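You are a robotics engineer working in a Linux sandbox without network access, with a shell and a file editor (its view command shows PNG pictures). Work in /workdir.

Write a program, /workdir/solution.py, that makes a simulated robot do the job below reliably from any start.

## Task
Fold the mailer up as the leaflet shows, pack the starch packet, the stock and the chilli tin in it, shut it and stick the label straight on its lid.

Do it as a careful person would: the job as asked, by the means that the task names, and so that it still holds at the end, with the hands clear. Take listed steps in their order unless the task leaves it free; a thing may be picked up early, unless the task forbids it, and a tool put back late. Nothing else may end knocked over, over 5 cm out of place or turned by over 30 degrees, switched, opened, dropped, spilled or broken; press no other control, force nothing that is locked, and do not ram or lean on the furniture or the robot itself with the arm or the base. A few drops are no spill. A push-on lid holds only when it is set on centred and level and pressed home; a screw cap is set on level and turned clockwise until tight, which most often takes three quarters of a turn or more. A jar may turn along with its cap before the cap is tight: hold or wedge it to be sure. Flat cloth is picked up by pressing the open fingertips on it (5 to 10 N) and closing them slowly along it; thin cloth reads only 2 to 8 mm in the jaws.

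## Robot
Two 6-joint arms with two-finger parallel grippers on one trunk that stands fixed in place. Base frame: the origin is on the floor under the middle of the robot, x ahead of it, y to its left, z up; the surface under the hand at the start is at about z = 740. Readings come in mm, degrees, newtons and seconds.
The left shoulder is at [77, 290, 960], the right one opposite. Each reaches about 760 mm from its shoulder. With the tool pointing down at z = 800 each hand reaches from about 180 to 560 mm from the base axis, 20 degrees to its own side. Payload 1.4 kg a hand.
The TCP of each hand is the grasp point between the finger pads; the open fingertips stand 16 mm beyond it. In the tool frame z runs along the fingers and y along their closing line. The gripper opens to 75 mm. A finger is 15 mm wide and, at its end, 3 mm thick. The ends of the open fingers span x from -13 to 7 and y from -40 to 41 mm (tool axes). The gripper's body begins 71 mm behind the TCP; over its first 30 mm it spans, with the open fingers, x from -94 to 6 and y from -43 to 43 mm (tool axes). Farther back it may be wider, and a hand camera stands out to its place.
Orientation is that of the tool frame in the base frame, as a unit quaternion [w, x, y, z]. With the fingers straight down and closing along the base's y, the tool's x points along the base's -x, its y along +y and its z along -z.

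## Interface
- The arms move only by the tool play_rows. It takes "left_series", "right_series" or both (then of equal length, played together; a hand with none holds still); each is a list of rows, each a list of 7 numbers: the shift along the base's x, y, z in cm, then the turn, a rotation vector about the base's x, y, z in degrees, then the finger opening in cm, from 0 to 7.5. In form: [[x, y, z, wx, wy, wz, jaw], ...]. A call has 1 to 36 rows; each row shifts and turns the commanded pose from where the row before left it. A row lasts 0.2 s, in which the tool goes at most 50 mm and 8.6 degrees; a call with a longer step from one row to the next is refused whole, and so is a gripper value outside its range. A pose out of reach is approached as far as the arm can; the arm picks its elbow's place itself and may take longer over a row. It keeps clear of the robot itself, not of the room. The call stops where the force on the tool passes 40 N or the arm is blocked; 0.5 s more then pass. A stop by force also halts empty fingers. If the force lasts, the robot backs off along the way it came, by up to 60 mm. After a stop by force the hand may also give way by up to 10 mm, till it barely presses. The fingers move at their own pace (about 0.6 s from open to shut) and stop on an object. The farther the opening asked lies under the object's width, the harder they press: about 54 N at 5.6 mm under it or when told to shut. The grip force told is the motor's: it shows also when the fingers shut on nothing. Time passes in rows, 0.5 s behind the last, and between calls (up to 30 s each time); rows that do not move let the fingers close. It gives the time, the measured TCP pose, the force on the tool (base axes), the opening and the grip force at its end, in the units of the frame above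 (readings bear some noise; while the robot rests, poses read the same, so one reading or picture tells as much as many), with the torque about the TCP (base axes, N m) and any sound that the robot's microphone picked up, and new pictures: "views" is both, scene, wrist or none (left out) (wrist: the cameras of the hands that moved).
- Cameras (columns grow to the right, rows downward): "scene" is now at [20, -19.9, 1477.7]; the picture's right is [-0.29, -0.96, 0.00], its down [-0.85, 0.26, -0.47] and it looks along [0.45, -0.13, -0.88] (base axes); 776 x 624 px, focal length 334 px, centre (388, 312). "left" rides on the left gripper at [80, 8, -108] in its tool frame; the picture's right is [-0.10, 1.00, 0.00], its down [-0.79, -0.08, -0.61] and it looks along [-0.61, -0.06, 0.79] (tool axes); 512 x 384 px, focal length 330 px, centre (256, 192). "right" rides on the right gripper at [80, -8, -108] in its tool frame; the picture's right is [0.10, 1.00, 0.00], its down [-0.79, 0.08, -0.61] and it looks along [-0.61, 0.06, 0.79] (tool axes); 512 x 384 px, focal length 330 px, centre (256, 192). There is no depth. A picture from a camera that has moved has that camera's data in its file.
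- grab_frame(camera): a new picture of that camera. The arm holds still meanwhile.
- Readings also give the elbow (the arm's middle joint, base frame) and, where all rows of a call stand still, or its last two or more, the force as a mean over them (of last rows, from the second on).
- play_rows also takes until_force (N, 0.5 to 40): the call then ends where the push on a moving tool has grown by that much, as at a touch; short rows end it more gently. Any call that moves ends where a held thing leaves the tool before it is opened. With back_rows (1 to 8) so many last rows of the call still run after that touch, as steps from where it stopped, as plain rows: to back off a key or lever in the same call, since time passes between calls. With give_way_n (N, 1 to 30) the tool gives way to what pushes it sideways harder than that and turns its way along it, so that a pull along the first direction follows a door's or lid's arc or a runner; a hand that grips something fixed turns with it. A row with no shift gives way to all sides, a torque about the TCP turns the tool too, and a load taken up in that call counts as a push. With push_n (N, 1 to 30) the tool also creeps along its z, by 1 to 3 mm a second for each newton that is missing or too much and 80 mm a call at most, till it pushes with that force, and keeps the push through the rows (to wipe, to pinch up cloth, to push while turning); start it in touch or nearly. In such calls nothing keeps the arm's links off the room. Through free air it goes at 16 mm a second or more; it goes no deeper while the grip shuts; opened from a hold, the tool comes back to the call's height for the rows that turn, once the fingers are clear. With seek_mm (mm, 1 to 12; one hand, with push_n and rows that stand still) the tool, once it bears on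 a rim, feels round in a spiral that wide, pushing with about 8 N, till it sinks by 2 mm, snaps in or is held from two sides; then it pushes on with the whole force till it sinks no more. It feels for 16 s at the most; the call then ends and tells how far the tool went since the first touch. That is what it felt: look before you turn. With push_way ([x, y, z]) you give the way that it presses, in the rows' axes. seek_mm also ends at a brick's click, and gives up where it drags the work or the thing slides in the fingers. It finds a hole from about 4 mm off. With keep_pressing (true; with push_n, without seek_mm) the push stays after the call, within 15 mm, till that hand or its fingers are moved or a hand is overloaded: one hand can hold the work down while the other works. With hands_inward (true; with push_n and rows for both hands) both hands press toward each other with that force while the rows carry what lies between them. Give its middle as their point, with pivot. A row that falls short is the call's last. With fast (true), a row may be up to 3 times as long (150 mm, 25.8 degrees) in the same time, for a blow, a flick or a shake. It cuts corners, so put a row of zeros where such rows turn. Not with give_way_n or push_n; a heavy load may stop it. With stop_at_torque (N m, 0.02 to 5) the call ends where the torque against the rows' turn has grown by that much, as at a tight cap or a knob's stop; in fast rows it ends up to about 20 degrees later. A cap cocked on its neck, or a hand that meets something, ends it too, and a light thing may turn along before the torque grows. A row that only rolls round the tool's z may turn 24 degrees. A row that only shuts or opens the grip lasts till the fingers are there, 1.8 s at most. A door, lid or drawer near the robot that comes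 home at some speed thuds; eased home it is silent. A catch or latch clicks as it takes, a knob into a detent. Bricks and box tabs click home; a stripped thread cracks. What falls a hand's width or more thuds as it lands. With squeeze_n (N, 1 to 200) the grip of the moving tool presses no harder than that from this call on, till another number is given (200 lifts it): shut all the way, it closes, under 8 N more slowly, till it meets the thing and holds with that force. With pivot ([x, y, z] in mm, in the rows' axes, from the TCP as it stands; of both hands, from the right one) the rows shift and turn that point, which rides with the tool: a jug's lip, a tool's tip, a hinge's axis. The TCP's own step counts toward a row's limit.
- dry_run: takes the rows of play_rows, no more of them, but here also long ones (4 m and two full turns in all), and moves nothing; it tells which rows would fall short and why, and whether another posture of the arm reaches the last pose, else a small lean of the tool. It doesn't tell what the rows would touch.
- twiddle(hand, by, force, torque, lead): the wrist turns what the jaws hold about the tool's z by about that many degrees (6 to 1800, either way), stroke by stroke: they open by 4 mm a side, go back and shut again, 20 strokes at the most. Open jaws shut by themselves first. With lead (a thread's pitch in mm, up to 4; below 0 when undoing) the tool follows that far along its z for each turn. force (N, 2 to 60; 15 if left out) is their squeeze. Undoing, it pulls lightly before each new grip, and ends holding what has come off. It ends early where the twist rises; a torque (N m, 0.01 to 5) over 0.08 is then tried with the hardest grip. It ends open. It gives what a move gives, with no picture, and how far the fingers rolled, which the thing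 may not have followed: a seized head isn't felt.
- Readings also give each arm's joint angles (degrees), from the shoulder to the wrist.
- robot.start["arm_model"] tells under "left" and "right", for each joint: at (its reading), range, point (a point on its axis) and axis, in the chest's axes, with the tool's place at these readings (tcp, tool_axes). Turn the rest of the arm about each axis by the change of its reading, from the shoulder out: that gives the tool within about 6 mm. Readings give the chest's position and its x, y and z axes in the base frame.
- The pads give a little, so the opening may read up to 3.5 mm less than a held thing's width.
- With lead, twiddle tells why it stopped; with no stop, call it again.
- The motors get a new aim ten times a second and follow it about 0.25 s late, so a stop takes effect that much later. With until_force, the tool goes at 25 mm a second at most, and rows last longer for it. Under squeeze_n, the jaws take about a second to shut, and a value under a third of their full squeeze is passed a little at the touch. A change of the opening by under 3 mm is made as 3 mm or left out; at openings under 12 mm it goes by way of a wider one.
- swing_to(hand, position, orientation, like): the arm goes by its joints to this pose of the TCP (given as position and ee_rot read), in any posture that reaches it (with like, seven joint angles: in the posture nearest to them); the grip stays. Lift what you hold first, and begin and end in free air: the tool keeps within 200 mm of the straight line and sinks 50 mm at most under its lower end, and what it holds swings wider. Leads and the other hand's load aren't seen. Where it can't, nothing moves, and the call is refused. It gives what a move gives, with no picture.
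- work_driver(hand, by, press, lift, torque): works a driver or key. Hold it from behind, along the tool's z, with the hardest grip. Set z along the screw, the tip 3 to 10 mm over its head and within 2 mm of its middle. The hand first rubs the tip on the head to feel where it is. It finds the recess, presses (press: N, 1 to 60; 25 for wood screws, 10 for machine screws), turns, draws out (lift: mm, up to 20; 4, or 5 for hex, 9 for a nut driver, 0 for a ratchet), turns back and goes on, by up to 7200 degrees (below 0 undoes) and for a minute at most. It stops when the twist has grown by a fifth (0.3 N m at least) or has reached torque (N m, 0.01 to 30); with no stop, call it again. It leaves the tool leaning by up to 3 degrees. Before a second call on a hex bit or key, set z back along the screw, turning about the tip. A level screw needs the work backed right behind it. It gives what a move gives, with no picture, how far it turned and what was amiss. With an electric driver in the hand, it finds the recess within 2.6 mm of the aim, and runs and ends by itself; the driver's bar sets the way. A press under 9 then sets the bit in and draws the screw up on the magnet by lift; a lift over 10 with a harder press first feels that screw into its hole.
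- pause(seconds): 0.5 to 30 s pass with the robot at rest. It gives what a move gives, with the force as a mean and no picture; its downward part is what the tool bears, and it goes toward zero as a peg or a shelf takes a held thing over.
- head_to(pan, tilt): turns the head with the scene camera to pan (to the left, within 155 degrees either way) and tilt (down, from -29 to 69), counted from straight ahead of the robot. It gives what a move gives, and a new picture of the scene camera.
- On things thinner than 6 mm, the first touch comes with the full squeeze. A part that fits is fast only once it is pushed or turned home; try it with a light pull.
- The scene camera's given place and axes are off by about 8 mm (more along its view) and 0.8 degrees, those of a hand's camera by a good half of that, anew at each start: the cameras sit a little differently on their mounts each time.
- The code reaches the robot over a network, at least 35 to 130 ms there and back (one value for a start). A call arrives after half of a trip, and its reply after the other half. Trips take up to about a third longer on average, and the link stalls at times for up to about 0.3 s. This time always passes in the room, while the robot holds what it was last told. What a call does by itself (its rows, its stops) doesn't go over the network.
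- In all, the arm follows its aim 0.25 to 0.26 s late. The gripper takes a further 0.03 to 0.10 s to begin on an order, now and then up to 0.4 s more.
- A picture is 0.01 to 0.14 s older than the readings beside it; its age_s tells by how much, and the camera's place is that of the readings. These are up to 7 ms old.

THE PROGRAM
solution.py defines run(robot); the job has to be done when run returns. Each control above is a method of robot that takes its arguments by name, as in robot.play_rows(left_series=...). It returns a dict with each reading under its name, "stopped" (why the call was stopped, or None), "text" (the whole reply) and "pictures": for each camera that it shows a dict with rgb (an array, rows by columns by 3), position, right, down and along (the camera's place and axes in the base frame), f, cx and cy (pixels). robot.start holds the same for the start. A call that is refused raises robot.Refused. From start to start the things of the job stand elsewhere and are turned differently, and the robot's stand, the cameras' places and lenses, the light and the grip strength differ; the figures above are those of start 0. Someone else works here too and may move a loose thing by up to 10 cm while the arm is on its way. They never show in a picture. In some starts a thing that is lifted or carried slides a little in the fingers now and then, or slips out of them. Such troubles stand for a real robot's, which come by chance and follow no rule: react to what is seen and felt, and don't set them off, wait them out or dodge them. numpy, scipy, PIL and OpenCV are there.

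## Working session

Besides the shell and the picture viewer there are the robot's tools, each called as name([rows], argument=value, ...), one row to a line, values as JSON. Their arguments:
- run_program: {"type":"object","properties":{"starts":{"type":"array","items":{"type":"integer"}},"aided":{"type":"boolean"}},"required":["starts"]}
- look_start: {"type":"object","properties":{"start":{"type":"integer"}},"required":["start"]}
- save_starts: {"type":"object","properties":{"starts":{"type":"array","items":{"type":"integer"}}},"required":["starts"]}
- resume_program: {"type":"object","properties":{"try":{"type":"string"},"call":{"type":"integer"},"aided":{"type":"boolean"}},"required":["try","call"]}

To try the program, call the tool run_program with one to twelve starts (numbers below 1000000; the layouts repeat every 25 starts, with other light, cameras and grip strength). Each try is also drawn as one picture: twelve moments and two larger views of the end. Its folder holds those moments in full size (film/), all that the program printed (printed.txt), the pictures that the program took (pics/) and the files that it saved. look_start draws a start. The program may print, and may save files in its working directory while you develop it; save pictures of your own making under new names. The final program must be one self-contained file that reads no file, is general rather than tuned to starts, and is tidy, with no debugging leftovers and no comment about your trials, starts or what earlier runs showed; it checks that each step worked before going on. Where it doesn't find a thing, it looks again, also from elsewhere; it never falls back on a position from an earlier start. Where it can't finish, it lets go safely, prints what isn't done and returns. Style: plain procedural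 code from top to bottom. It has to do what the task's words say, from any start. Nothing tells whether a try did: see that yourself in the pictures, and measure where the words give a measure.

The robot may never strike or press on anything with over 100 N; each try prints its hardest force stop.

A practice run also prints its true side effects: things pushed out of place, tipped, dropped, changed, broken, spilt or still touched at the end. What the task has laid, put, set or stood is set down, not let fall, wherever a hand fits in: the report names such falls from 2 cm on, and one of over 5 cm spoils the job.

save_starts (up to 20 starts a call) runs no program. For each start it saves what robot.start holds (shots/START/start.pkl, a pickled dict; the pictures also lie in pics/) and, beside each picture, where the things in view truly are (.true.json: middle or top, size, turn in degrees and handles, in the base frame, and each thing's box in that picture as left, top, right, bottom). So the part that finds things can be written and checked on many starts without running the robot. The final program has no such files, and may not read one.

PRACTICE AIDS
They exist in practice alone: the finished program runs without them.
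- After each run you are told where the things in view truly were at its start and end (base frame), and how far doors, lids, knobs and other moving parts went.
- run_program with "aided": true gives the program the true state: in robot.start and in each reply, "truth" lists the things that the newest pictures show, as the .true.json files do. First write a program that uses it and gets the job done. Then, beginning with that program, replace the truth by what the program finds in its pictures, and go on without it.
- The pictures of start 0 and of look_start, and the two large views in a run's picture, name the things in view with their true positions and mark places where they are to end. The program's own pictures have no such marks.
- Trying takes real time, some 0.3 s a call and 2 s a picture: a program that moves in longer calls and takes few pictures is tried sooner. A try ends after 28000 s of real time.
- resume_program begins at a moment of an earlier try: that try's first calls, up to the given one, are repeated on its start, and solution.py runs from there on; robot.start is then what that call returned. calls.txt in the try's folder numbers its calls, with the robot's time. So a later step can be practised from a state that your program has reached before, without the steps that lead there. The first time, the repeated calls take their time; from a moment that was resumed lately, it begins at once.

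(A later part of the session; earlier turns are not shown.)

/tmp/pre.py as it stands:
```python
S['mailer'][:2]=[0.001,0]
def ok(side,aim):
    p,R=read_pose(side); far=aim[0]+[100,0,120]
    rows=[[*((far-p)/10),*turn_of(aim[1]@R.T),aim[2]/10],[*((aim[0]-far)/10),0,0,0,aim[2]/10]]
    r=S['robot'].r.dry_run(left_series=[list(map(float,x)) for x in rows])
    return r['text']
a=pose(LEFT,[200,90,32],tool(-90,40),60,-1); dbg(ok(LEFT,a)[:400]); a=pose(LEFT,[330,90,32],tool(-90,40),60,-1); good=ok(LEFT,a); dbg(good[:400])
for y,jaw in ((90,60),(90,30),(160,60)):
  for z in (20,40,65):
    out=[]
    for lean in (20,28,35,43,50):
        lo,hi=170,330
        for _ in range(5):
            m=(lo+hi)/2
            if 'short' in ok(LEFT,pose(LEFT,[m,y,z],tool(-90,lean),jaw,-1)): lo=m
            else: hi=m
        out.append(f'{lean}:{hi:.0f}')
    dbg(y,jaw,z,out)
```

```bash
cd /workdir; cat src/p7.py src/p8.py
```

```text
# ---------------------------------------------------------------- goods

def block(length, width, height):
    return np.array([[u * length / 2, v * width / 2, z] for u in (-1, 1) for v in (-1, 1) for z in (0, height)])


def disc(diameter, height):
    return np.array([[c * diameter / 2, s * diameter / 2, z] for c, s in zip(*cos_sin(np.arange(0, 360, 15))) for z in (0, height)])


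# colour: rows of weights for the logarithms of red, green and blue; shapes: its corners in each way of lying; yaw and lean:
# of the hand in the mailer; v: where it is set down and slid to, so that the row of goods leaves room for the lid's wings
GOODS = {'starch packet': dict(colour=[(-2, 0, 2), (0, -4, 4)], shapes=[block(100, 52, 20), block(100, 20, 52)], yaw=0, lean=26, v=(-46, -46)),
         'stock': dict(colour=[(-3.7, 3.7, 0), (0, 3.7, -3.7)], shapes=[block(85, 50, 20), block(85, 20, 50)], yaw=0, lean=26, v=(19, 3)),
         'chilli tin': dict(colour=[(1.25, -1.6, 0.35)], shapes=[disc(54, 20)], yaw=-90, lean=10, v=(65, 50))}
WAYS = np.array(cos_sin(np.arange(0, 360, 15)))


def coloured(view, colour, level=0.55):
    logs = cv2.log(cv2.GaussianBlur(view['rgb'], (3, 3), 0).astype(np.float32) + 8) - np.float32([0.5, 0, -0.5]) * np.float32(S['warm'][view['camera']] - 0.42)
    mask = ((logs @ np.float32(colour).T).min(2) > level).astype(np.uint8)
    _, labels, stats, _ = cv2.connectedComponentsWithStats(mask)
    mask *= stats[labels, cv2.CC_STAT_AREA] > (40 if view['camera'] else 4)
    return cv2.morphologyEx(mask, cv2.MORPH_CLOSE, np.ones((41, 41) if view['camera'] else (7, 7), np.uint8))  # bridges print and glare


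def patches(mask):
    outlines = cv2.findContours(cv2.morphologyEx(mask, cv2.MORPH_CLOSE, np.ones((3, 3), np.uint8)), cv2.RETR_EXTERNAL, cv2.CHAIN_APPROX_SIMPLE)[0]
    return [outline[:, 0] for outline in outlines if cv2.contourArea(outline) > 60]


def flattened(view, picture, frame, length, width):
    """What a picture shows on a rectangle of a plane, in 1 mm cells; rows run along the frame's x."""
    cells = np.moveaxis(np.mgrid[:length, :width, :1][..., 0], 0, -1) - [(length - 1) / 2, (width - 1) / 2, 0]
    return cv2.remap(picture, project(view, frame[0] + cells @ frame[1].T).astype(np.float32), None, cv2.INTER_LINEAR)


def footprint(view, pixels, z):
    """Middle, heading of the longer side, length and width of the rectangle round these pixels, taken to lie at height z."""
    rays = np.c_[(pixels - view['centre']) / view['f'], np.ones(len(pixels))] @ view['axes'].T
    points = view['position'] + rays * (z - view['position'][2]) / np.minimum(rays[:, 2:], -0.01)
    middle, size, heading = cv2.minAreaRect(points[:, :2].astype(np.float32))
    return np.array([*middle, z]), (heading + 90 * (size[0] > size[1])) % 180 - 90, max(size), min(size)


def fit_outline(view, pixels, corners, frame, spread):
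    """Moves a convex thing until its outline is that of the pixels. Returns the misfit in pixels, and its frame."""
    reach = (pixels @ WAYS).max(0) + 0.5

    def moved(x):
        return frame[0] + frame[1] @ (x * spread)[:3], frame[1] @ turn((x * spread)[3:])

    def misses(x):
        origin, axes = moved(x)
        return np.append((project(view, origin + corners @ axes.T) @ WAYS).max(0) - reach, 2 * x)

    fit = least_squares(misses, np.zeros(6), loss='soft_l1', max_nfev=25)
    return np.abs(fit.fun[:-6]).mean(), moved(fit.x)


def find_goods(name):
    """Frame and corners of a thing that lies on the tray or the table, or None."""
    shapes, found = GOODS[name]['shapes'], []
    for view in fresh_views():
        for pixels in patches(coloured(view, GOODS[name]['colour'])):
            middle, heading, _, _ = footprint(view, pixels, TABLE + 18)
            if 180 < middle[0] < 720 and -350 < middle[1] < 680:
                for corners in shapes:
                    misfit, frame = fit_outline(view, pixels, corners, (middle - 14 * UP, spin(2, heading)), [60, 60, 0.1, 0.05, 0.05, 30 if view['camera'] else 0.05])
                    found.append((misfit / 5.5 + 0.3 * (corners is not shapes[0]), frame, corners))
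    misfit, *thing = min(found, key=lambda entry: entry[0], default=[np.inf])
    return thing if misfit < 1 else None


def still_there(name, thing):
    """Whether the hand's camera shows the thing within the outline that it had."""
    view, ((origin, axes), corners) = plain_view(LEFT), thing
    outline = cv2.convexHull(project(view, origin + corners @ axes.T).astype(np.float32))[:, 0]
    return any(((pixels @ WAYS).max(0) - (outline @ WAYS).max(0)).max() < 25 and cv2.contourArea(pixels) > 0.3 * cv2.contourArea(outline)
               for pixels in patches(coloured(view, GOODS[name]['colour'])))


def is_packed(name):
    """Whether the newest pictures show the thing's colour inside the mailer."""
    origin, axes = mailer_frame()
    return any(flattened(view, coloured(view, GOODS[name]['colour'], 0.9), (origin + 23 * UP, axes), 116, 204).sum() > 350 for view in fresh_views())


def seek(side, find):
    """Looks for a thing with the hand out of the head's way, and then from other places."""
    for x, y, yaw in ((240, 395, 0), (330, 330, 60), (440, 370, -70), (300, 280, 0)):
        move({side: rise(side, 200) + [pose(side, [x, y, 240], tool(yaw), 72, frame=frame_at([0, 0, 0]))]}, free=True, views='both')
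        thing = find()
        if thing:
            return thing
    raise Trouble('the thing is not to be seen')


def close_in(side, find, lookout):
    """Finds a thing and looks again from its lookout, until it lies where it was last seen."""
    thing = seek(side, find)
    for _ in range(5):
        aim = lookout(thing)
        move({side: rise(side, 110) + [raised(aim, 40), aim]}, free=True, views='wrist')
        thing = find()
        if not thing:
            thing = seek(side, find)
        elif np.linalg.norm(lookout(thing)[0] - aim[0]) < 25 and np.linalg.norm(turn_of(lookout(thing)[1] @ aim[1].T)) < 20:
            return thing
    raise Trouble('the thing does not keep its place')


def goods_grip(thing, lean):
    """Of the grips across a thing, the nearest that keeps the arm off its limits and the camera off the robot's stand."""
    def ease(aim):
        room = min(min(leeway(LEFT, stage), (stage[0] + stage[1] @ [80, 0, -108])[0] - 205) for stage in (aim, backed(aim, 85)))
        return min(room, 15) - np.linalg.norm(turn_of(aim[1] @ S['aim'][LEFT][1].T)) / 14

    (origin, axes), corners = thing
    turns = (axes, spin(2, 180) @ axes) if len(corners) == 8 else [spin(2, heading) for heading in range(-90, 91, 30)]
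    return max((([*origin[:2], TABLE + 8] - R @ tool(0, lean) @ TIP, R @ tool(0, lean), 72, NO_PUSH) for R in turns), key=ease)


def in_hand(name, corners):
    """How far a held thing lies from its place between the fingertips, in the mailer's axes."""
    view, (p, R), axes = plain_view(LEFT), measured(LEFT), mailer_frame()[1]
    expected = p + R @ TIP - 4 * UP, axes @ spin(2, GOODS[name]['yaw'])
    fits = [fit_outline(view, pixels, corners, expected, [15, 2, 4, 3, 15, 3]) for pixels in patches(coloured(view, GOODS[name]['colour']))]
    misfit, (centre, _) = min(fits, key=lambda fit: fit[0], default=(np.inf, expected))
    return np.clip(axes.T @ (centre - expected[0]) * (misfit < 8), [-10, -12, -10], [14, 12, 2])


def pack(name):
    """The left hand sets a thing down in the mailer and slides it up to the one before."""
    yaw, lean, (first, last) = (GOODS[name][key] for key in ('yaw', 'lean', 'v'))

    def aim(u, v, z, jaw=0, push=NO_PUSH):
        return pose(LEFT, [u, v, z] - offset, tool(yaw, lean, yaw), jaw, 0, push)

    def check_grip():
        require(abs(opening(LEFT) - width) < 7, f'the {name} is not in the fingers')

    if is_packed(name):
        return
    offset = np.zeros(3)
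    move({LEFT: rise(LEFT) + [pose(LEFT, [-35, 290, 150], tool(0, 15), 72)]})
    thing = close_in(LEFT, lambda: find_goods(name), lambda thing: backed(goods_grip(thing, lean), 85))
    grip, width = goods_grip(thing, lean), np.ptp(thing[1][:, 1])
    move({LEFT: [backed(grip, 40), backed(grip, 24)]}, 15, rest=1, views='wrist')
    require(still_there(name, thing), f'the {name} has been moved')
    move({LEFT: [grip]}, 7, rest=1)
    keep_up(LEFT, 10)
    move({LEFT: [backed(grip, 0, 0)] * 6}, squeeze_n=25)
    check_grip()
    try:
        move({LEFT: [raised(S['aim'][LEFT], 30)]}, 10)
        check_grip()
        move({LEFT: [raised(S['aim'][LEFT], 20), aim(-35, 290, 75), aim(-35, 240, 103), aim(-30, first, 103)]}, 25, free=True, views='both')
        check_grip()
        observe()
        offset = in_hand(name, thing[1])
        move({LEFT: [aim(0, first, 103), aim(0, first, 32)]}, 14)
        move({LEFT: [aim(0, first, 7)]}, 5, rest=1)
        require(tip_error(LEFT)[2] < 30, f'the {name} does not go down into the mailer')
    except Trouble:
        if abs(opening(LEFT) - width) < 7:
            move({LEFT: rise(LEFT, 125) + [aim(-35, 240, 110), raised(backed(grip, 0, 0), 60)]}, 25, free=True)
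            move({LEFT: [backed(grip, 0, 0)] * 3 + [grip] * 4}, 7)
        raise
    move({LEFT: [aim(8, last, 8, 0, unit([8, last - first, 0]))]}, 4, rest=2)
    move({LEFT: [aim(8, last, 7, 0, -2 * UP)] * 2 + [aim(8, last + 2, 7, width + 7)] * 4 + [aim(5, last + 2, 50, width + 7)]}, 10)
    move({LEFT: [aim(0, last + 2, 100, width + 7), aim(-40, last / 2, 135, 60), aim(-40, 215, 160, 60)]}, 25)
    look()
    require(is_packed(name), f'the {name} is not in the mailer')


# ---------------------------------------------------------------- lid

def bend_wing(side):
    """Pinches a wing and rolls it forward, which breaks its stiff crease."""
    def aim(a, jaw=0):
        c, s = cos_sin(a)
        return pose(side, [61.5 - 34 * s, 102 + 34 * c, 138], spin(2, a) @ tool(-90, 55, -90), jaw, frame=lid_frame())

    wing, now = ('wing', side), angle(('wing', side))
    if now > 25:
        return
    move({side: rise(side, 170) + [pose(side, [0, 290, 190], tool(-40, 35, -90), 44), backed(aim(now, 44), 90), backed(aim(now, 44), 60)]}, free=True)
    move({side: [aim(now, 44)] + [aim(now)] * 4}, 14, squeeze_n=200)
    require(holds_card(side), 'the fingers missed a wing')
    move({side: [aim(a) for a in np.linspace(now, 90, 7)]}, 10, rest=2)
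    move({side: [aim(a) for a in (70, 50)]}, 12)
    let_go(side, 44, 75)
    move({side: [raised(S['aim'][side], 25)]}, free=True, views='both')
    observe({wing: (42, 10), 'lid': (angle('lid'), 4)}, {wing: (5, 10), 'lid': (angle('lid'), 4)})
    require(angle(wing) > 25, 'a wing does not bend')


def wing_tool(side):
    """The left hand keeps its camera on top, so that its fingers stay below the tuck flap."""
    return tool(90 * side, 60, -90)


def wing_aim(side, a, jaw, force=0, gap=3, r=42):
    """Jaws from the side; the front finger is outside a wing at angle a, the other one behind the lid."""
    c, s = cos_sin(a)
    return pose(side, [61.5 - r * s + gap * c, 102 + r * c + gap * s, 138], wing_tool(side), jaw, side, [-force * c, -force * s, 0], lid_frame())


def squeeze_wing(side):
    """Sweeps a wing in and squeezes it flat against the lid, so that it springs back to a little past square."""
    bend_wing(side)
    now = min(angle(('wing', side)), 95)
    start = wing_aim(side, now, 60, 0, 24)
    move({side: rise(side, 170) + [pose(side, [0, 300, 180], tool(15 * side, 35, -90), 60)] * (side == LEFT) + [backed(start, 120), backed(start, 65)]}, free=True)
    move({side: [start, wing_aim(side, now, 60, 0, 10)]}, 12)
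    stages = [(45, 60, 1.5), (70, 60, 2), (90, 60, 2.5), (110, 56, 3), (130, 46, 3)]
    move({side: [wing_aim(side, *stage) for stage in stages if stage[0] > now]}, 7)
    keep_up(side)
    shut = pose(side, [58.5, 64, 138], wing_tool(side), 0, frame=lid_frame())
    move({side: [wing_aim(side, 150, 34, 2), wing_aim(side, 165, 22, 1)] + [shut] * 5}, 7, squeeze_n=200)
    require(3.5 < opening(side) < 12, 'the fingers missed a wing')
    S['mailer'][slot(('wing', side))] = 172


def hold_lid():
    """The left hand takes the lid by its folded wing, while the right one holds the mailer."""
    if LEFT in S['holds']:
        return
    if RIGHT not in S['holds']:
        hold_side_wall(RIGHT)
    carry([RIGHT], roomy_place(368, 0, [0], rear=65, left=116, right=116))
    hold(RIGHT, 12)
    look()
    squeeze_wing(LEFT)
    let_go(RIGHT, 40, 70)
    S['holds'] = {LEFT: S['aim'][LEFT]}
    move({RIGHT: rise(RIGHT)})
    look({'lid': (angle('lid'), 4)})


def fold_right_wing():
    def aim(u, v, z, jaw):
        return pose(RIGHT, [u, v, z], wing_tool(RIGHT), jaw, 1, frame=lid_frame())

    hold_lid()
    squeeze_wing(RIGHT)
    S['reply'] = S['robot'].pause(seconds=2)
    move({RIGHT: [aim(65, 64, 138, jaw) for jaw in (14, 28, 42, 56, 70, 70)] + [aim(70, 110, 163, 72), aim(70, 210, 188, 72)]}, 14)
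    look({('wing', RIGHT): (96, 8)}, {('wing', RIGHT): (40, 25)})
    require(angle(('wing', RIGHT)) > 88, 'the right wing does not stay in')


def bend_tuck():
    """Pinches the tuck flap and rolls it forward, which breaks its stiff crease."""
    def aim(a, jaw=0):
        c, s = cos_sin(a)
        return pose(RIGHT, [61.5 - 28 * s, 55, 194.5 + 28 * c], spin(1, -a) @ tool(-90, 45, -90), jaw, frame=lid_frame())

    hold_lid()
    now = angle('tuck')
    move({RIGHT: [pose(RIGHT, [30, 220, 260], tool(-45, 45, -90), 50), backed(aim(now, 50), 100)]}, free=True)
    move({RIGHT: [aim(now, 50)] + [aim(now)] * 4}, 14, squeeze_n=200)
    require(holds_card(RIGHT), 'the fingers missed the tuck flap')
    move({RIGHT: [aim(a) for a in np.linspace(now, 86, 7)]}, 8)
    move({RIGHT: [aim(a) for a in (75, 60, 48)]}, 12)
    let_go(RIGHT, 44, 80)
    move({RIGHT: [backed(S['aim'][RIGHT], 30)]}, free=True, views='both')
    observe({'tuck': (42, 10)}, {'tuck': (5, 10)})
    require(angle('tuck') > 28, 'the tuck flap does not bend')


def gape():
    return 180 - angle('back') - angle('lid')


def tuck_aim(a, forward, jaw, force=0, gap=2, r=43):
    """The lower finger on the tuck flap, which is bent by a."""
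    (lid_c, lid_s), (c, s) = cos_sin(gape()), cos_sin(a + 90 - gape())
    point = [61.5 - 120 * lid_c - r * s + gap * c, 40, 74.5 + 120 * lid_s + r * c + gap * s]
    return pose(RIGHT, point, spin(1, -forward) @ tool(-90, 30, -90), jaw, -1, [-force * c, 0, -force * s])


def corner_aim(a, r=45):
    """Jaws round the lid's front edge: one finger holds the tuck flap in, the other lies on the lid."""
    aim = tuck_aim(a, a / 2 - gape(), 2 * r * cos_sin(90 - a / 2)[1] + 3, r=r)
    return (*aim[:3], mailer_frame()[1] @ spin(1, gape() - a / 2) @ [0, 0, -2.5])


def lid_aim(gape, forward, jaw, force=0, gap=1.5):
    """The upper finger on the lid, near its front edge."""
    c, s = cos_sin(gape)
    return pose(RIGHT, [61.5 - 90 * c + gap * s, 40, 74.5 + 90 * s + gap * c], spin(1, -forward) @ tool(-90, 30, -90), jaw, 1, [-force * s, 0, -force * c])


def fold_tuck_under():
    """The left hand leans the lid forward and bears against the right one, which bends the tuck flap under it and grips both."""
    def push(aims, speed, tuck):
        move({RIGHT: aims, LEFT: [(*leaned[:3], leaned[3] - aim[3] * [1, 1, 0]) for aim in aims]}, speed, rest=1, views='both')
        observe({'lid': (angle('lid') + 1, 4), 'tuck': (tuck, 10)}, shift=10)

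    held, now = S['aim'][LEFT], min(angle('tuck'), 70)
    move({LEFT: [swung(held, [61.5, 0, 74.5], [0, -a, 0], 6) for a in np.linspace(0, gape() - 47, 6)],
          RIGHT: [pose(RIGHT, [0, 200, 280], tool(-80, 35, -90), 70)]}, 9, views='both')
    observe({'lid': (43, 5)}, shift=10)
    leaned = S['holds'][LEFT] = S['aim'][LEFT]
    move({RIGHT: [tuck_aim(now, 10, 70, 0, 65), tuck_aim(now, 10, 70, 0, 35)]}, free=True)
    move({RIGHT: [tuck_aim(now, 10, 70)]}, 8)
    push([tuck_aim(a, np.interp(a, [50, 115], [10, 20]), np.interp(a, [90, 115], [70, 58]), np.interp(a, [45, 90], [0, 5])) for a in np.arange(now, 116, 7)], 7, 105)
    for a in (114, 120, 126, 132):
        push([corner_aim(a)] * 2, 5, 109)
        if angle('tuck') > 108:
            break
    require(angle('tuck') > 104, 'the tuck flap does not come under the lid')


def shut_lid():
    """The right hand takes lid and tuck flap down until the flap is inside the front wall, and then presses the lid home."""
    hold_lid()
    fold_tuck_under()
    held = S['holds'].pop(LEFT)
    move({LEFT: [backed(held, far, jaw) for far, jaw in ((0, 10), (5, 24), (20, 36), (45, 44), (100, 44))]}, 10, views='both')
    observe({'lid': (angle('lid'), 5), 'tuck': (angle('tuck'), 6), ('wing', LEFT): (104, 5)}, shift=8)
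    (p, R), jaw, start = measured(RIGHT), S['aim'][RIGHT][2], gape()
    move({RIGHT: [swung((p, R, jaw), [61.5, 0, 74.5], [0, -a, 0], 2.5) for a in np.linspace(0, start - 21, 6)]}, 5, rest=1)
    move({RIGHT: [lid_aim(20, 28, 50, 2), lid_aim(19, 10, 64, 2), lid_aim(18, 0, 72, 2)]}, 6, views='both')
    observe({'lid': (71, 6), 'tuck': (100, 4), ('wing', LEFT): (104, 3)}, {'lid': (62, 10), 'tuck': (65, 12), ('wing', LEFT): (104, 3)}, shift=8)
    require(angle('tuck') > 88, 'the tuck flap misses the mailer')
    move({RIGHT: [lid_aim(8, -5, 72, 3), lid_aim(0, -8, 72, 5)] + [lid_aim(0, -8, 72, 12)] * 8 + [lid_aim(0, -8, 72)]}, 4)
    move({RIGHT: [lid_aim(0, -8, 72, 0, 60)]}, 15)
    look({'lid': (90, 3), 'tuck': (90, 2)}, {'lid': (75, 8), 'tuck': (99, 3)})
    require(angle('lid') > 85, 'the lid does not stay shut')


# ---------------------------------------------------------------- label

LABEL = block(95, 66, 0)
LID_TOP = 76.0


def white(view):
    """Where the picture is bright and neither card nor wood."""
    foreign, blue = foreign_mask(view['rgb'], S['warm'][view['camera']]), view['rgb'][..., 2]
    brightest = cv2.dilate(cv2.blur(blue, (3, 3)), np.ones((21, 21), np.uint8))
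    return foreign * (blue > np.maximum(0.75 * np.median(blue[foreign == 0]), 0.64 * brightest)).astype(np.uint8)


def find_label(middle=(400, -400, TABLE + 75), extent=(440, 520)):
    """Middle and heading of a white rectangle of the label's size on a level area, or None."""
    for view in fresh_views()[::-1]:
        sheet = flattened(view, 255 * white(view), (middle, np.eye(3)), *extent) > 127
        sheet = cv2.morphologyEx(sheet.astype(np.uint8), cv2.MORPH_CLOSE, np.ones((5, 5), np.uint8))
        sheet = cv2.morphologyEx(cv2.fillPoly(sheet, patches(sheet), 1), cv2.MORPH_OPEN, cv2.getStructuringElement(cv2.MORPH_ELLIPSE, (15, 15)))
        for cells in patches(sheet):
            points = middle + np.c_[cells[:, ::-1] - np.subtract(extent, 1) / 2, np.zeros(len(cells))]
            centre, heading, length, width = footprint(view, project(view, points), middle[2])
            if abs(length - 94) < 9 and abs(width - 65) < 7 and cv2.contourArea(cells) > 0.8 * length * width:
                return centre, heading
    return None


def turn_mailer():
    """Turns the shut mailer to the left, where the right wrist can lay the label along it."""
    goal = roomy_place(400, -5, [22], rear=65, left=116, right=116)
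    for _ in range(5):
        start = place_of(S['mailer'])
        if (np.abs(start - goal) < [18, 25, 5]).all():
            return
        drag(np.array([start, (start + goal) / 2, goal]), [0, 92, LID_TOP + 1])
    raise Trouble('the mailer does not slide into place')


def take_label():
    """Pinches the end that stands out of the feeder, aslant where the elbow needs it, and peels the label off."""
    def aim(label, along, up, jaw, lean, slant=0):
        R = spin(2, label[1] + slant) @ tool(-90, lean)
        return label[0] + spin(2, label[1]) @ [along, 0, up] - R @ (TIP - [0, jaw / 2, 0]), R, jaw, NO_PUSH

    label = close_in(RIGHT, find_label, lambda label: aim(label, -92, 40, 72, 25))
    way = next((way for way in ((55, 0), (50, 0), (45, 0), (45, 8), (42, 14)) if leeway(RIGHT, aim(label, -45, 0, 0, *way)) > 4), (38, 14))
    c, s = cos_sin(way[0])
    depth = 5 + 12.5 * c / s
    jaw = (depth + 14) / s
    move({RIGHT: [aim(label, -80, 14, jaw, *way), aim(label, -66, -depth, jaw, *way)]}, 15, free=True)
    move({RIGHT: [aim(label, -35, -depth, jaw, *way)]}, 8, rest=1)
    keep_up(RIGHT, 9)
    move({RIGHT: [aim(label, -35, 2 - share * depth, share * jaw, *way) for share in (0.8, 0.6, 0.4, 0, 0, 0, 0)]}, squeeze_n=200)
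    S['label'] = np.array([[0, 1, 0], [0, 0, 1], [1, 0, 0]]) @ spin(2, -way[1])
    move({RIGHT: [aim(label, along, up, 0, *way) for along, up in ((-39, 20), (-43, 50), (-43, 110))]}, 7)


def held_label():
    """Frame of the label in the right hand, as the left hand's camera sees it, or None."""
    view, (p, R) = plain_view(LEFT), measured(RIGHT)
    axes = R @ S['label'] @ spin(1, 4)
    expected = p + R @ TIP + 36 * axes[:, 0], axes
    fits = [fit_outline(view, pixels, LABEL, expected, [6, 6, 4, 2, 6, 12]) for pixels in patches(white(view))]
    misfit, frame = min(fits, key=lambda fit: fit[0], default=(np.inf, None))
    return frame if misfit < 4 else None


def stick_label():
    """The right hand lays the label's far end on the lid and lowers the rest; the left one holds it, then presses it down all over."""
    def hover(u, v, z, slope):
        return pose(RIGHT, [u, v, z], MIRROR @ spin(1, slope) @ S['label'].T @ MIRROR, 0)

    def layer(slope):
        c, s = cos_sin(slope)
        return origin + axes @ [49 - length * c, -15 + offset, LID_TOP - 3 + length * s] - R @ TIP, R, 0, NO_PUSH

    def presser(u, z, R, jaw, force=0):
        return pose(LEFT, [u, -15, LID_TOP + z], R, jaw, 0, -force * UP)

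    if S['label'] is None:
        take_label()
    slope = next((slope for slope in (30, 35, 40) if leeway(RIGHT, hover(-50, 15, 84, slope)) > 6), 45) + 25 * abs(S['label'][0, 0])
    move({RIGHT: [hover(-20, 220, 190, 45), hover(-19, 15, 160, slope)], LEFT: [pose(LEFT, [35, 75, 200], tool(-90, 3, -90), 74)]}, 25, free=True, views='both')
    observe()
    label = held_label()
    if not label:
        S['label'] = None
        raise Trouble('the label is not in the fingers')
    (origin, axes), (p, R) = mailer_frame(), measured(RIGHT)
    skew = spin(2, -np.degrees(np.arctan2(*(axes.T @ label[1][:, 0])[1::-1])))
    span = axes.T @ skew @ (label[0] + 47.5 * label[1][:, 0] - p - R @ TIP)
    R, length, offset, slope = skew @ R, np.clip(np.hypot(span[0], span[2]), 78, 91), -span[1], np.degrees(np.arctan2(-span[2], span[0]))
    move({RIGHT: [raised(layer(slope), 14)]}, 12, free=True)
    move({RIGHT: [layer(a) for a in (slope, slope, 26, 16, 10, 6)]}, 5, rest=1)
    sideways = tool(-90, 25, -90)
    move({LEFT: [presser(28, 55, sideways, 24), presser(28, 20, sideways, 24)]}, 20, free=True)
    move({LEFT: [presser(28, 0, sideways, 24), presser(28, 0, sideways, 24, 7)]}, 5, rest=1)
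    laid, S['label'] = layer(6), None
    move({RIGHT: [(laid[0] + jaw / 2 * R[:, 1] * np.sign(R[2, 1]) - back * axes[:, 0], R, jaw, NO_PUSH)
                  for jaw, back in ((6, 0), (14, 0), (16, 0), (16, 0), (16, 12), (16, 40))]}, 4)
    move({RIGHT: rise(RIGHT, 160) + [park(RIGHT)], LEFT: [presser(28, 0, sideways, 24, 7)]})
    move({LEFT: [presser(28, 0, sideways, 24), presser(28, 25, sideways, 24), presser(20, 25, tool(0, 5), 48)]}, 15, free=True)
    for u in (8, -15, -38, 40):
        move({LEFT: [presser(u, z, tool(0, 5), 48, force) for z, force in ((16, 0), (0, 0), (0, 8), (0, 8), (0, 0), (16, 0))]}, 8)
    look()
    label = find_label(mailer_frame()[0] + LID_TOP * UP, (170, 260))
    require(label and abs(label[1] - S['mailer'][5]) < 7, 'the label does not lie straight on the lid')
```

```bash
cd /workdir; cat src/p5.py; cat src/dev.py src/build.py
```

```text
# ---------------------------------------------------------------- grips

def unit(vector):
    return np.divide(vector, np.linalg.norm(vector) + 1e-9)


def hold(side, force):
    """Presses the mailer to the table where this hand has it."""
    S['holds'] = {side: pressing(S['aim'][side], force)}
    move({side: [S['holds'][side]]}, 5)


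def hold_down(side, u, v, R, jaw, force=20):
    """Holds the card to the table with both fingertips."""
    move({side: rise(side) + [pose(side, [u, v, 130], R, jaw), pose(side, [u, v, 25], R, jaw)]}, free=True)
    move({side: [pose(side, [u, v, 3], R, jaw)]}, 5)
    hold(side, force)


def hold_by_side_panel(side):
    hold_down(side, -25, 182, tool(0, 5), 46)


def keep_up(side, limit=18):
    require(np.linalg.norm(tip_error(side)) < limit, 'a hand is held back')


def holds_card(side):
    return 0.8 < opening(side) < 12


def pinch(side, aim, far=70):
    move({side: [backed(aim, far, 36), backed(aim, 45, 36)]}, free=True)
    move({side: [backed(aim, 0, 36)] + [backed(aim, 0, 0)] * 4}, 12, squeeze_n=200)
    require(holds_card(side), 'the fingers missed the card')


def let_go(side, jaw=36, far=80):
    aim = S['aim'][side]
    S['holds'].pop(side, None)
    move({side: [backed(aim, 0)] * 2 + [backed(aim, 0, jaw)] * 3 + [backed(aim, far, jaw)]}, 20)


def withdraw(side):
    """Opens a hand and draws it back and up from wherever it has got to."""
    S['holds'].pop(side, None)
    aim = S['aim'][side] = *measured(side), opening(side), NO_PUSH
    jaw = 0 if side == RIGHT and S['label'] is not None else max(36, opening(side))
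    if aim[0][2] < TABLE + 170 or jaw > aim[2]:
        with suppress(Trouble):
            move({side: [backed(aim, 0, jaw)] * 3 + [backed(aim, 60, jaw)]}, 15)
    with suppress(Trouble):
        move({side: rise(side, 170)}, 20)


def release(side):
    """Takes a hand off the mailer, if it is still low."""
    if S['aim'][side][0][2] < TABLE + 100:
        let_go(side, max(36, opening(side)))
        move({side: rise(side, 170)})


def place_of(x):
    return x[[0, 1, 5]]


def frame_at(place):
    return np.array([*place[:2], TABLE]), spin(2, place[2])


def carry(hands, goal):
    """Takes the mailer, held by these hands, to a place (x, y, yaw) on the table."""
    (origin, axes), start = mailer_frame(), place_of(S['mailer'])

    def aim_at(side, share, height):
        p, R = S['aim'][side][:2]
        there, turned = frame_at(start + share * (goal - start))
        return there + turned @ axes.T @ (p - origin) + height * UP, turned @ axes.T @ R, 0, NO_PUSH

    move({side: [aim_at(side, *stage) for stage in ((0, 3), (0.33, 3), (0.67, 3), (1, 3), (1, 0))] for side in hands}, 10)
    S['mailer'][[0, 1, 5]] = goal


def flap_aim(side, hinge, out, yaw, finger, jaw, a, r, lean, inward=0, along=0):
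    """A finger behind a flap at angle a, r from its level crease, pushing toward the crease and along the arc."""
    c, s = cos_sin(a)
    radial, tangent = c * np.array([*out, 0]) + s * UP, c * UP - s * np.array([*out, 0])
    R = tool(yaw, lean, np.degrees(np.arctan2(-out[1], -out[0])))
    return pose(side, np.array([*hinge, 1.5]) + r * radial, R, jaw, finger, along * tangent - inward * radial)


def fold(side, aim_at, angles, force):
    """Pushes a stiff flap through the angles, and harder where the finger lags; the holding hand bears against the push."""
    held, extra = S['holds'][-side], 0
    for first, last in zip(angles, angles[1:]):
        for stroke in (np.linspace(first, last, 4)[1:], [last] * 3):
            aims = [aim_at(a, force(a) + extra) for a in stroke]
            pushes = [aim[3] * [1, 1, 0] for aim in aims]
            move({side: aims, -side: [(*held[:3], held[3] - unit(push) * min(np.linalg.norm(push), -held[3][2] / 5)) for push in pushes]}, 8)
            lag = -tip_error(side) @ unit(S['aim'][side][3])
            extra = np.clip(extra + 0.17 * lag, -2.5, 4)
            if lag < 9:
                break


# ---------------------------------------------------------------- front and back walls, ears

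def drag(places, point):
    """One stroke of both hands, lightly pressed on the mailer, that takes it through three places."""
    spots = {side: [pose(side, point, tool(0, 15, -60), 50, 1, frame=frame_at(place - [0, 0, places[1, 2]])) for place in places] for side in HANDS}
    move({side: [raised(spots[side][0], 100), raised(spots[side][0], 20)] for side in HANDS}, free=True)
    move({side: [spots[side][0], pressing(spots[side][0], 4)] for side in HANDS}, 6)
    for stage in (1, 2):
        pulls = {side: 3.5 * unit(spots[side][stage][0] - spots[side][stage - 1][0]) for side in HANDS}
        move({side: [(*spot[:3], pulls[side] - 4 * UP) for spot in spots[side][stage - 1:stage + 1]] for side in HANDS}, 6, rest=1)
    for _ in range(2):
        lags = {side: -tip_error(side) * [1, 1, 0] for side in HANDS}
        if max(map(np.linalg.norm, lags.values())) > 5:
            move({side: [(*spots[side][2][:3], S['aim'][side][3] + 0.15 * lags[side])] for side in HANDS}, 6, rest=2)
    S['mailer'][[0, 1, 5]] = places[2]
    ends = {side: (spots[side][2][0] + tip_error(side), *spots[side][2][1:]) for side in HANDS}
    move({side: [ends[side], raised(ends[side], 110)] for side in HANDS}, 25, free=True, views='both')
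    observe(shift=15)


def drag_blank(goal):
    """A stroke toward the goal that keeps the flat blank clear of other things."""
    start = place_of(S['mailer'])
    share = min(1, 28 / (abs(goal[2] - start[2]) + 1e-6))
    middle, end = (roomy_place(*(start + part * (goal - start))[:2], [start[2] + part * (goal[2] - start[2])]) for part in (share / 2, share))
    drag(np.array([start, middle, goal if share == 1 else end]), [0, 105, 3])


def align_blank(tolerance=20):
    goal, last = roomy_place(400, 0, np.arange(-12, 13, 3)), np.inf
    for _ in range(8):
        miss = np.linalg.norm((place_of(S['mailer']) - goal) * [1, 1, 3])
        if miss < tolerance or (miss < 70 and miss > last - 10):
            break
        last = miss
        drag_blank(goal)
    require(abs(S['mailer'][5]) < 25, 'the blank does not slide into place')


def back_ear_aim(side, wall, lean):
    c, s = cos_sin(wall)
    return pose(side, [61.5 + 40 * c - 25 * s, 110, 1.5 + 40 * s + 25 * c], tool(0, lean), 0)


def fold_back_ear(side):
    """Lifts a back ear's edge with a finger pad and folds it flat over, so that it springs back to upright."""
    ear, low = ('back ear', side), (15, 19, 11)[S['tries'] % 3]

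    def aim(a, r, lean, inward=0, along=0):
        return flap_aim(side, (92, 110), (0, 1), 0, 1, 50, a, r, lean, inward, along)

    if angle(ear) > 75:
        return
    align_blank(70)
    if angle(('back ear', -side)) > 70:
        pinch(-side, back_ear_aim(-side, 0, 0))
        hold(-side, 15)
    else:
        hold_down(-side, 70, 70, tool(0, 15), 75)
    move({side: [raised(aim(0, 68, low), 110), raised(aim(0, 68, low), 22)]}, free=True)
    move({side: [aim(0, 68, low, 0, -3)] * 2}, 4)
    move({side: [aim(0, 55, low, 0, -3), aim(0, 55, low, 7, -2)]}, 4)
    move({side: [aim(0, 55, low, 7, 1)] + [aim(a, r, lean, inward, 2) for a, r, lean, inward in
                 ((10, 55, low, 7), (20, 55, low, 7), (30, 55, 20, 6), (40, 54, 30, 5), (50, 52, 45, 3), (55, 42, 50, 1))]}, 4)
    move({side: [aim(a, 39, 50, 0, 2) for a in (70, 90, 110, 130, 150, 170)]}, 7, rest=1)
    move({side: [aim(a, 39, 50) for a in (170, 140, 110, 80, 60)] + [aim(45, 84, 40)]}, 14)
    let_go(-side, max(36, opening(-side)))
    look({ear: (88, 8)}, {ear: (25, 20)})
    require(angle(ear) > 75, 'a back ear does not fold')


def tilt_back_wall(side, by):
    move({side: [swung(S['aim'][side], [61.5, 0, 1.5], [0, -a, 0], 2) for a in np.linspace(0, by, 7)]}, 8)


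def raise_back_wall():
    """Hand over hand by its ears; on the way the hands set the blank straight."""
    if angle('back') > 22:
        return
    align_blank(70)
    pinch(LEFT, back_ear_aim(LEFT, angle('back'), 0))
    tilt_back_wall(LEFT, 48 - angle('back'))
    pinch(RIGHT, back_ear_aim(RIGHT, 48, 0))
    carry(HANDS, roomy_place(388, 0, np.arange(-6, 7, 3), rear=268))
    let_go(LEFT)
    tilt_back_wall(RIGHT, 47)
    tilt_back_wall(RIGHT, -47)
    let_go(RIGHT)
    look({'back': (35, 12), 'lid': (-1, 3), ('back ear', LEFT): (90, 4), ('back ear', RIGHT): (90, 4)})
    require(angle('back') > 22, 'the back wall does not stay up')


def front_wall_aim(a, along=0, r=None, jaw=60):
    r = r or np.interp(a, [70, 110], [50, 54])
    return flap_aim(LEFT, (-61.5, 82), (-1, 0), -90, -1, jaw, a, r, np.interp(a, [45, 100, 140, 170], [43, 50, 50, 35]), 0, along)


def reach_under_front_wall(a):
    def aim(u, z, lean):
        return pose(LEFT, [u, 82, z], tool(-90, lean), 60, -1)

    move({LEFT: rise(LEFT) + [aim(-145, 125, 10), aim(-141, 65, 22)]}, free=True)
    move({LEFT: [aim(-80 - 50 * cos_sin(a)[0], 50 * cos_sin(a)[1] - 3, 36), front_wall_aim(a)]}, 12)


def lift_front_wall():
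    """Tips the blank back to get a finger under the front wall, presses it flat again, and holds it clear of that wall."""
    def holder(u, tilt=0, force=0):
        return pose(RIGHT, [61.5, 52, 0] + spin(1, tilt) @ [u - 61.5, 0, 3], tool(0, 5), 44, 0, -force * UP)

    pinch(RIGHT, back_ear_aim(RIGHT, angle('back'), 35))
    release(LEFT)
    tilt_back_wall(RIGHT, -22)
    reach_under_front_wall(42)
    tilt_back_wall(RIGHT, 6)
    let_go(RIGHT)
    move({RIGHT: rise(RIGHT) + [raised(holder(-20, 40), 50), holder(-20, 40)]}, free=True)
    move({RIGHT: [holder(-20, 30), holder(-20, 18, 1)]}, 6)
    shares = np.linspace(0, 1, 11)[1:]
    move({RIGHT: [holder(-20, 18 * (1 - share), 1 + 13 * share) for share in shares], LEFT: [front_wall_aim(42, 4.5 * share) for share in shares]}, 10)
    hold(RIGHT, 20)
    fold(LEFT, front_wall_aim, [42, 52, 66], lambda a: 5.5)
    move({LEFT: [front_wall_aim(55, 3)] + [front_wall_aim(46, 1, jaw=jaw) for jaw in (60, 45, 30, 15, 0, 0, 0)], RIGHT: [holder(-20, 0, 20)]}, 16, squeeze_n=200)
    require(holds_card(LEFT), 'the finger missed the front wall')
    move({RIGHT: [holder(-20), raised(holder(-20), 20), raised(holder(23), 25)], LEFT: [S['aim'][LEFT]]}, 12, views='both')
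    observe({'front': (45, 4)}, shift=10)
    move({RIGHT: [raised(holder(23), 15), holder(23)]}, 5)
    hold(RIGHT, 23)
    move({LEFT: [front_wall_aim(46, 1, jaw=jaw) for jaw in (15, 30, 45, 60)]})


def raise_front_wall():
    """Folds the front wall over until it springs back to upright."""
    def outcome(wall, width, ears):
        return {'front': (wall, width), 'back': (angle('back') - 3, 4), ('front ear', LEFT): (ears, 10), ('front ear', RIGHT): (ears, 10)}

    if angle('front') > 72:
        return
    release(RIGHT)
    if angle('front') < 33:
        lift_front_wall()
    else:
        hold_down(RIGHT, 23, 52, tool(0, 5), 44, 23)
        release(LEFT)
        reach_under_front_wall(min(angle('front') - 8, 42))
    fold(LEFT, front_wall_aim, [46, 65, 85, 105, 125, 140], lambda a: np.interp(a, [46, 65, 140], [3, 6, 8]))
    keep_up(LEFT, 26)
    hold(RIGHT, 10)
    fold(LEFT, front_wall_aim, [140, 150, 160, 170], lambda a: 8 + (a - 140) * 0.37)
    move({LEFT: [front_wall_aim(a, (a - 90) * 0.08) for a in (150, 130, 110, 90)] + [front_wall_aim(70, 0, 58), front_wall_aim(60, 0, 105)], RIGHT: [pressing(S['aim'][RIGHT], 20)]}, 10)
    look(outcome(90, 7, -38), outcome(55, 12, -5), outcome(10, 12, 0))
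    require(angle('front') > 72, 'the front wall does not stay up')


def fold_front_ear(side):
    """Sweeps a front ear into the jaws and rolls it in against the wall, so that it springs back to point at the lid."""
    ear = 'front ear', side

    def aim(wall, a, e, jaw=0, lean=8, height=42):
        """The outer finger at angle a round the ear's crease, the jaws turned to take an ear at angle e."""
        R = spin(1, wall - 90)
        return pose(side, [-61.5, 110, 1.5] + R @ spin(2, -a) @ [-1.5 * (jaw > 0), 39, height], R @ spin(2, -e) @ tool(90, lean, -90), jaw, 1)

    if -side not in S['holds']:
        hold_by_side_panel(-side)
    wall, now = angle('front'), angle(ear)
    first = next(e for e in np.arange(now, 90, 2) if min(leeway(side, aim(wall, now - 30, e, 66, -10)), leeway(side, aim(wall, e, e))) > 3)
    above = aim(wall, now - 30, first, 66, -10)
    move({side: rise(side, 150) + [aim(wall, now - 30, max(first, 50), 66, 0, 150), raised(above, 70), raised(above, 45)]}, free=True)
    move({side: [above, aim(wall, (now - 30 + first) / 2, first, 66, -10), aim(87, first, first, 66, 0)]
          + [aim(85, first, first, jaw) for jaw in (50, 35, 20, 8, 0, 0, 0)]}, 11, squeeze_n=200)
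    require(holds_card(side), 'the fingers missed a front ear')
    move({side: [aim(83, e, e) for e in np.linspace(first, 168, 12)]}, 10, rest=8)
    move({side: [aim(84, e, e) for e in (140, 120, 100, 86)]}, 12)
    let_go(side, 36, 70)
    look({ear: (85, 8), 'front': (87, 4)}, {ear: (10, 25), 'front': (87, 5)})
    require(angle(ear) > 72, 'a front ear does not stay in')


def fold_front_ears():
    for side in (RIGHT, LEFT):
        if angle(('front ear', side)) <= 72:
            fold_front_ear(side)


# ======== dev harness
import os, sys, pickle, copy, glob, builtins, traceback, time
cv2.setNumThreads(1)
np.set_printoptions(precision=1, suppress=True, linewidth=220)
H=dict(n=0,log=[],truth={},seen=[],gauge=None,last={})
TN={'front':'front wall','back':'back wall','lid':'lid','tuck':'tuck flap','outer':'outer wall','top':'wall top','inner':'inner wall','wing':'lid wing'}
def tname(k): return 'mailer '+(TN[k] if isinstance(k,str) else NAME[k[1]]+' '+TN.get(k[0],k[0])) if k!='base' else None
def short(k): return {'front':'FW','back':'BW','lid':'LID','tuck':'TK'}[k] if isinstance(k,str) else NAME[k[1]][0].upper()+{'front ear':'FE','back ear':'BE','outer':'O','top':'T','inner':'I','wing':'W'}[k[0]]
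def dbg(*a):
    with open('dbg.txt','a') as f: builtins.print(*a,file=f)
def print(*a):
    if a and str(a[0]).startswith(('DONE','FAILED')): builtins.print(*a); return
    dbg('   TROUBLE',*a); H['troubles']=H.get('troubles',[])+[str(a[0])]
    if sum(t.split(':')[0]==str(a[0]).split(':')[0] for t in H['troubles'])>=CFG.get('tries',5)+2*('back ear' in str(a[0])): raise RuntimeError(a[0])
def snap(): return {k:(v if k=='room' else copy.deepcopy(v)) for k,v in S.items() if k not in('robot','reply')}
def to_gauge(p,yaw):
    t,e=H['gauge']; d=spin(2,e[2]-t[2])@[p[0]-t[0],p[1]-t[1],0]; return np.array([e[0]+d[0],e[1]+d[1],yaw+e[2]-t[2]])
def true_place():
    m=H['truth']['mailer']; return to_gauge(m['centre'],m['yaw']+90)
def true_angles(): return {k:H['truth'][tname(k)]['now'] for k in M['keys'][1:] if tname(k) in H['truth']}
def status():
    s=''
    if not S['mailer'][0]: return s
    o,A=frame_at(true_place()) if H['gauge'] is not None else mailer_frame()
    for side in HANDS:
        p,R=measured(side); n=NAME[side]; t=A.T@(p+R@TIP-o); e=A.T@tip_error(side)
        q=f"{n[0].upper()}{t.round().astype(int)}e{e.round().astype(int)}F{np.round(S['reply'][n+'_wrist_force']).astype(int)}w{opening(side):.{int(opening(side)<9)}f} "
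        if side not in H['last'] or np.abs(np.r_[t,opening(side)]-H['last'][side]).max()>2.5 or n+'_series' in H['args']: s+=q; H['last'][side]=np.r_[t,opening(side)]
    if H['gauge'] is not None:
        m=H['truth']['mailer']; s+=f"M{(true_place()-place_of(S['mailer'])).round().astype(int)}"+(f"t{m['tilt']} " if m['tilt'] else ' ')
        for k,v in true_angles().items():
            if abs(v-H['last'].get(k,0))>(0.4 if k[0] in('top','inner','outer') and v>50 else 2.5): s+=f"{short(k)}={v:.0f} "; H['last'][k]=v
        for n in ('starch packet','stock','chilli tin','label'):
            if n in H['seen']:
                t=H['truth'][n]; g=to_gauge(t['centre'],t['yaw']+90); c=np.r_[A.T@(np.r_[g[:2],t['centre'][2]]-o),g[2]-true_place()[2],t['tilt']]
                w=np.r_[t['centre'],t['yaw'],t['tilt']]
                if np.abs(w-H['last'].setdefault(n,w)).max()>2: s+=f"{n[:3]}{c.round().astype(int)} "; H['last'][n]=w
    return ' '.join(s.replace('[ ','[').split()).replace('[ ','[')
class Wrap:
    def __init__(s,r): s.r=r; s.start=r.start; s.Refused=r.Refused
    def __getattr__(s,n):
        f=getattr(s.r,n)
        def g(**k):
            fr=[x for x in traceback.extract_stack()[:-1] if x.name not in('move','<lambda>','run','g','attempt')]; where='/'.join(x.name for x in fr[-2:] if x.filename==fr[-1].filename)+f':{fr[-1].lineno}'
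            if n=='play_rows' and k.get('views')=='none' and any(w in where for w in CFG.get('pics',())): k['views']=CFG.get('pic_kind','wrist')
            r=f(**k); H['n']+=1; H['args']=k
            for t in r.get('truth',[]): H['truth'][t['name']]=t
            H['seen']=[t['name'] for t in r.get('truth',[])]
            H['log'].append({'n':H['n'],'r':dict(r),'call':n,'where':where,'aim':copy.deepcopy(S['aim'])}); S['reply']=r
            dbg(f"#{H['n']} {where} {status()}")
            if r.get('stopped'): dbg("   STOPPED",r['stopped'])
            for key in r:
                if key not in('stopped','text','time','truth','pictures') and not key.startswith(('left_','right_','chest','head','stop')) and 'joints allow' not in key: dbg("   >>",key,r[key])
            return r
        return g
marks=[]
def mark(name): marks.append(dict(step=name,time=S['reply']['time'],S=snap(),H=copy.deepcopy({k:H[k] for k in('n','truth','gauge')})))
real_move=move
def move(*a,**k):
    if not marks or marks[-1]['time']!=S['reply']['time']: mark(marks[-1]['step'] if marks else '')
    return real_move(*a,**k)
real_observe=observe
def observe(*a,**k):
    before=snap(); t0=time.process_time(); q=real_observe(*a,**k); e=H['log'][-1]; e['observe']=dict(S=before,a=a,k=k,x=S['mailer'].copy())
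    qq=supported_share([edge_view(v) for v in fresh_views()],np.r_[S['mailer'],np.zeros(6*len(fresh_views()))])
    if H['gauge'] is None: dbg(f'   see q={qq:.2f}',place_of(S['mailer'])); return q
    d=place_of(S['mailer'])-true_place(); T=true_angles(); bad={k:angle(k)-v for k,v in T.items() if abs(angle(k)-v)>5 and tname(k) in H['seen']}
    e['observe'].update(place=true_place(),angles={k:v for k,v in T.items() if tname(k) in H['seen']},tilt=H['truth']['mailer']['tilt'])
    wrong=(np.abs(d)>[6,6,2.5]).any() or any(abs(v)>12 for v in bad.values())
    dbg(f"   {'VISION BAD' if wrong else 'see'} q={qq:.2f} at {place_of(S['mailer']).round()} err{d} "+' '.join(f'{short(k)}{v:+.0f}' for k,v in bad.items())+f' {time.process_time()-t0:.1f}s')
    if wrong and CFG.get('override',True):
        S['mailer'][[0,1,5]]=true_place()
        for k in bad: S['mailer'][slot(k)]=T[k]
    return q
def run(robot):
    w=Wrap(robot); begin(w); first=0
    for t in robot.start.get('truth',[]): H['truth'][t['name']]=t
    if robot.start['time']>0:
        start=os.getcwd().split('_start')[-1]; found=None
        for f in sorted(glob.glob(f'/workdir/runs/*_start{start}/marks.pkl'),reverse=True):
            found=found or next((m for m in pickle.load(open(f,'rb'))[::-1] if abs(m['time']-robot.start['time'])<.06),None)
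        S.update(found['S']); H.update(found['H']); first=([n for n,*_ in STEPS]+['end']).index(CFG.get('first',found['step'])); w.start=robot.start
        for k,v in found['S'].items(): S[k]=v
    result='DONE'; name=''
    try:
        if 'pre' in CFG: name='pre'; dbg('=== pre'); exec(CFG['pre'],globals())
        for name,step,loose in STEPS[first:]:
            mark(name)
            if name==CFG.get('until'): break
            dbg(f"=== {name}: call {H['n']} t={S['reply']['time']}"); require(attempt(name,step,loose),'gave up')
            if name=='find the blank' and 'mailer' in H['truth']:
                m=H['truth']['mailer']; H['gauge']=np.array([*m['centre'][:2],m['yaw']+90]),place_of(S['mailer']); dbg('   gauge',H['gauge'][1]-H['gauge'][0],S['errors'][1],S['errors'][2])
        mark(name if name==CFG.get('until') else 'end')
    except Exception as e:
        result=f'FAILED {name}: {e!r}'; dbg(traceback.format_exc() if not isinstance(e,(Trouble,RuntimeError)) else '')
        try: w.play_rows(left_series=[[0]*6+[S['aim'][1][2]/10]],right_series=[[0]*6+[S['aim'][-1][2]/10]],views='both')
        except Exception: pass
    finally:
        dbg('RESULT',result); print(result)
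        pickle.dump({'log':H['log'],'gauge':H['gauge'],'S':snap()},open('log.pkl','wb')); pickle.dump(marks,open('marks.pkl','wb'))
import sys,glob
s=''.join(open(f).read() for f in sorted(glob.glob('/workdir/src/p[0-9]*.py')))
args=['pre='+repr(open('/tmp/pre.py').read()) if a=='pre' else a for a in sys.argv[1:]]
if args!=['final']: s+=open('/workdir/src/dev.py').read()+'CFG=dict('+','.join(args)+')\n'
open('/workdir/solution.py','w').write(s); compile(s,'solution.py','exec'); print(len(s.splitlines()),'lines')
```

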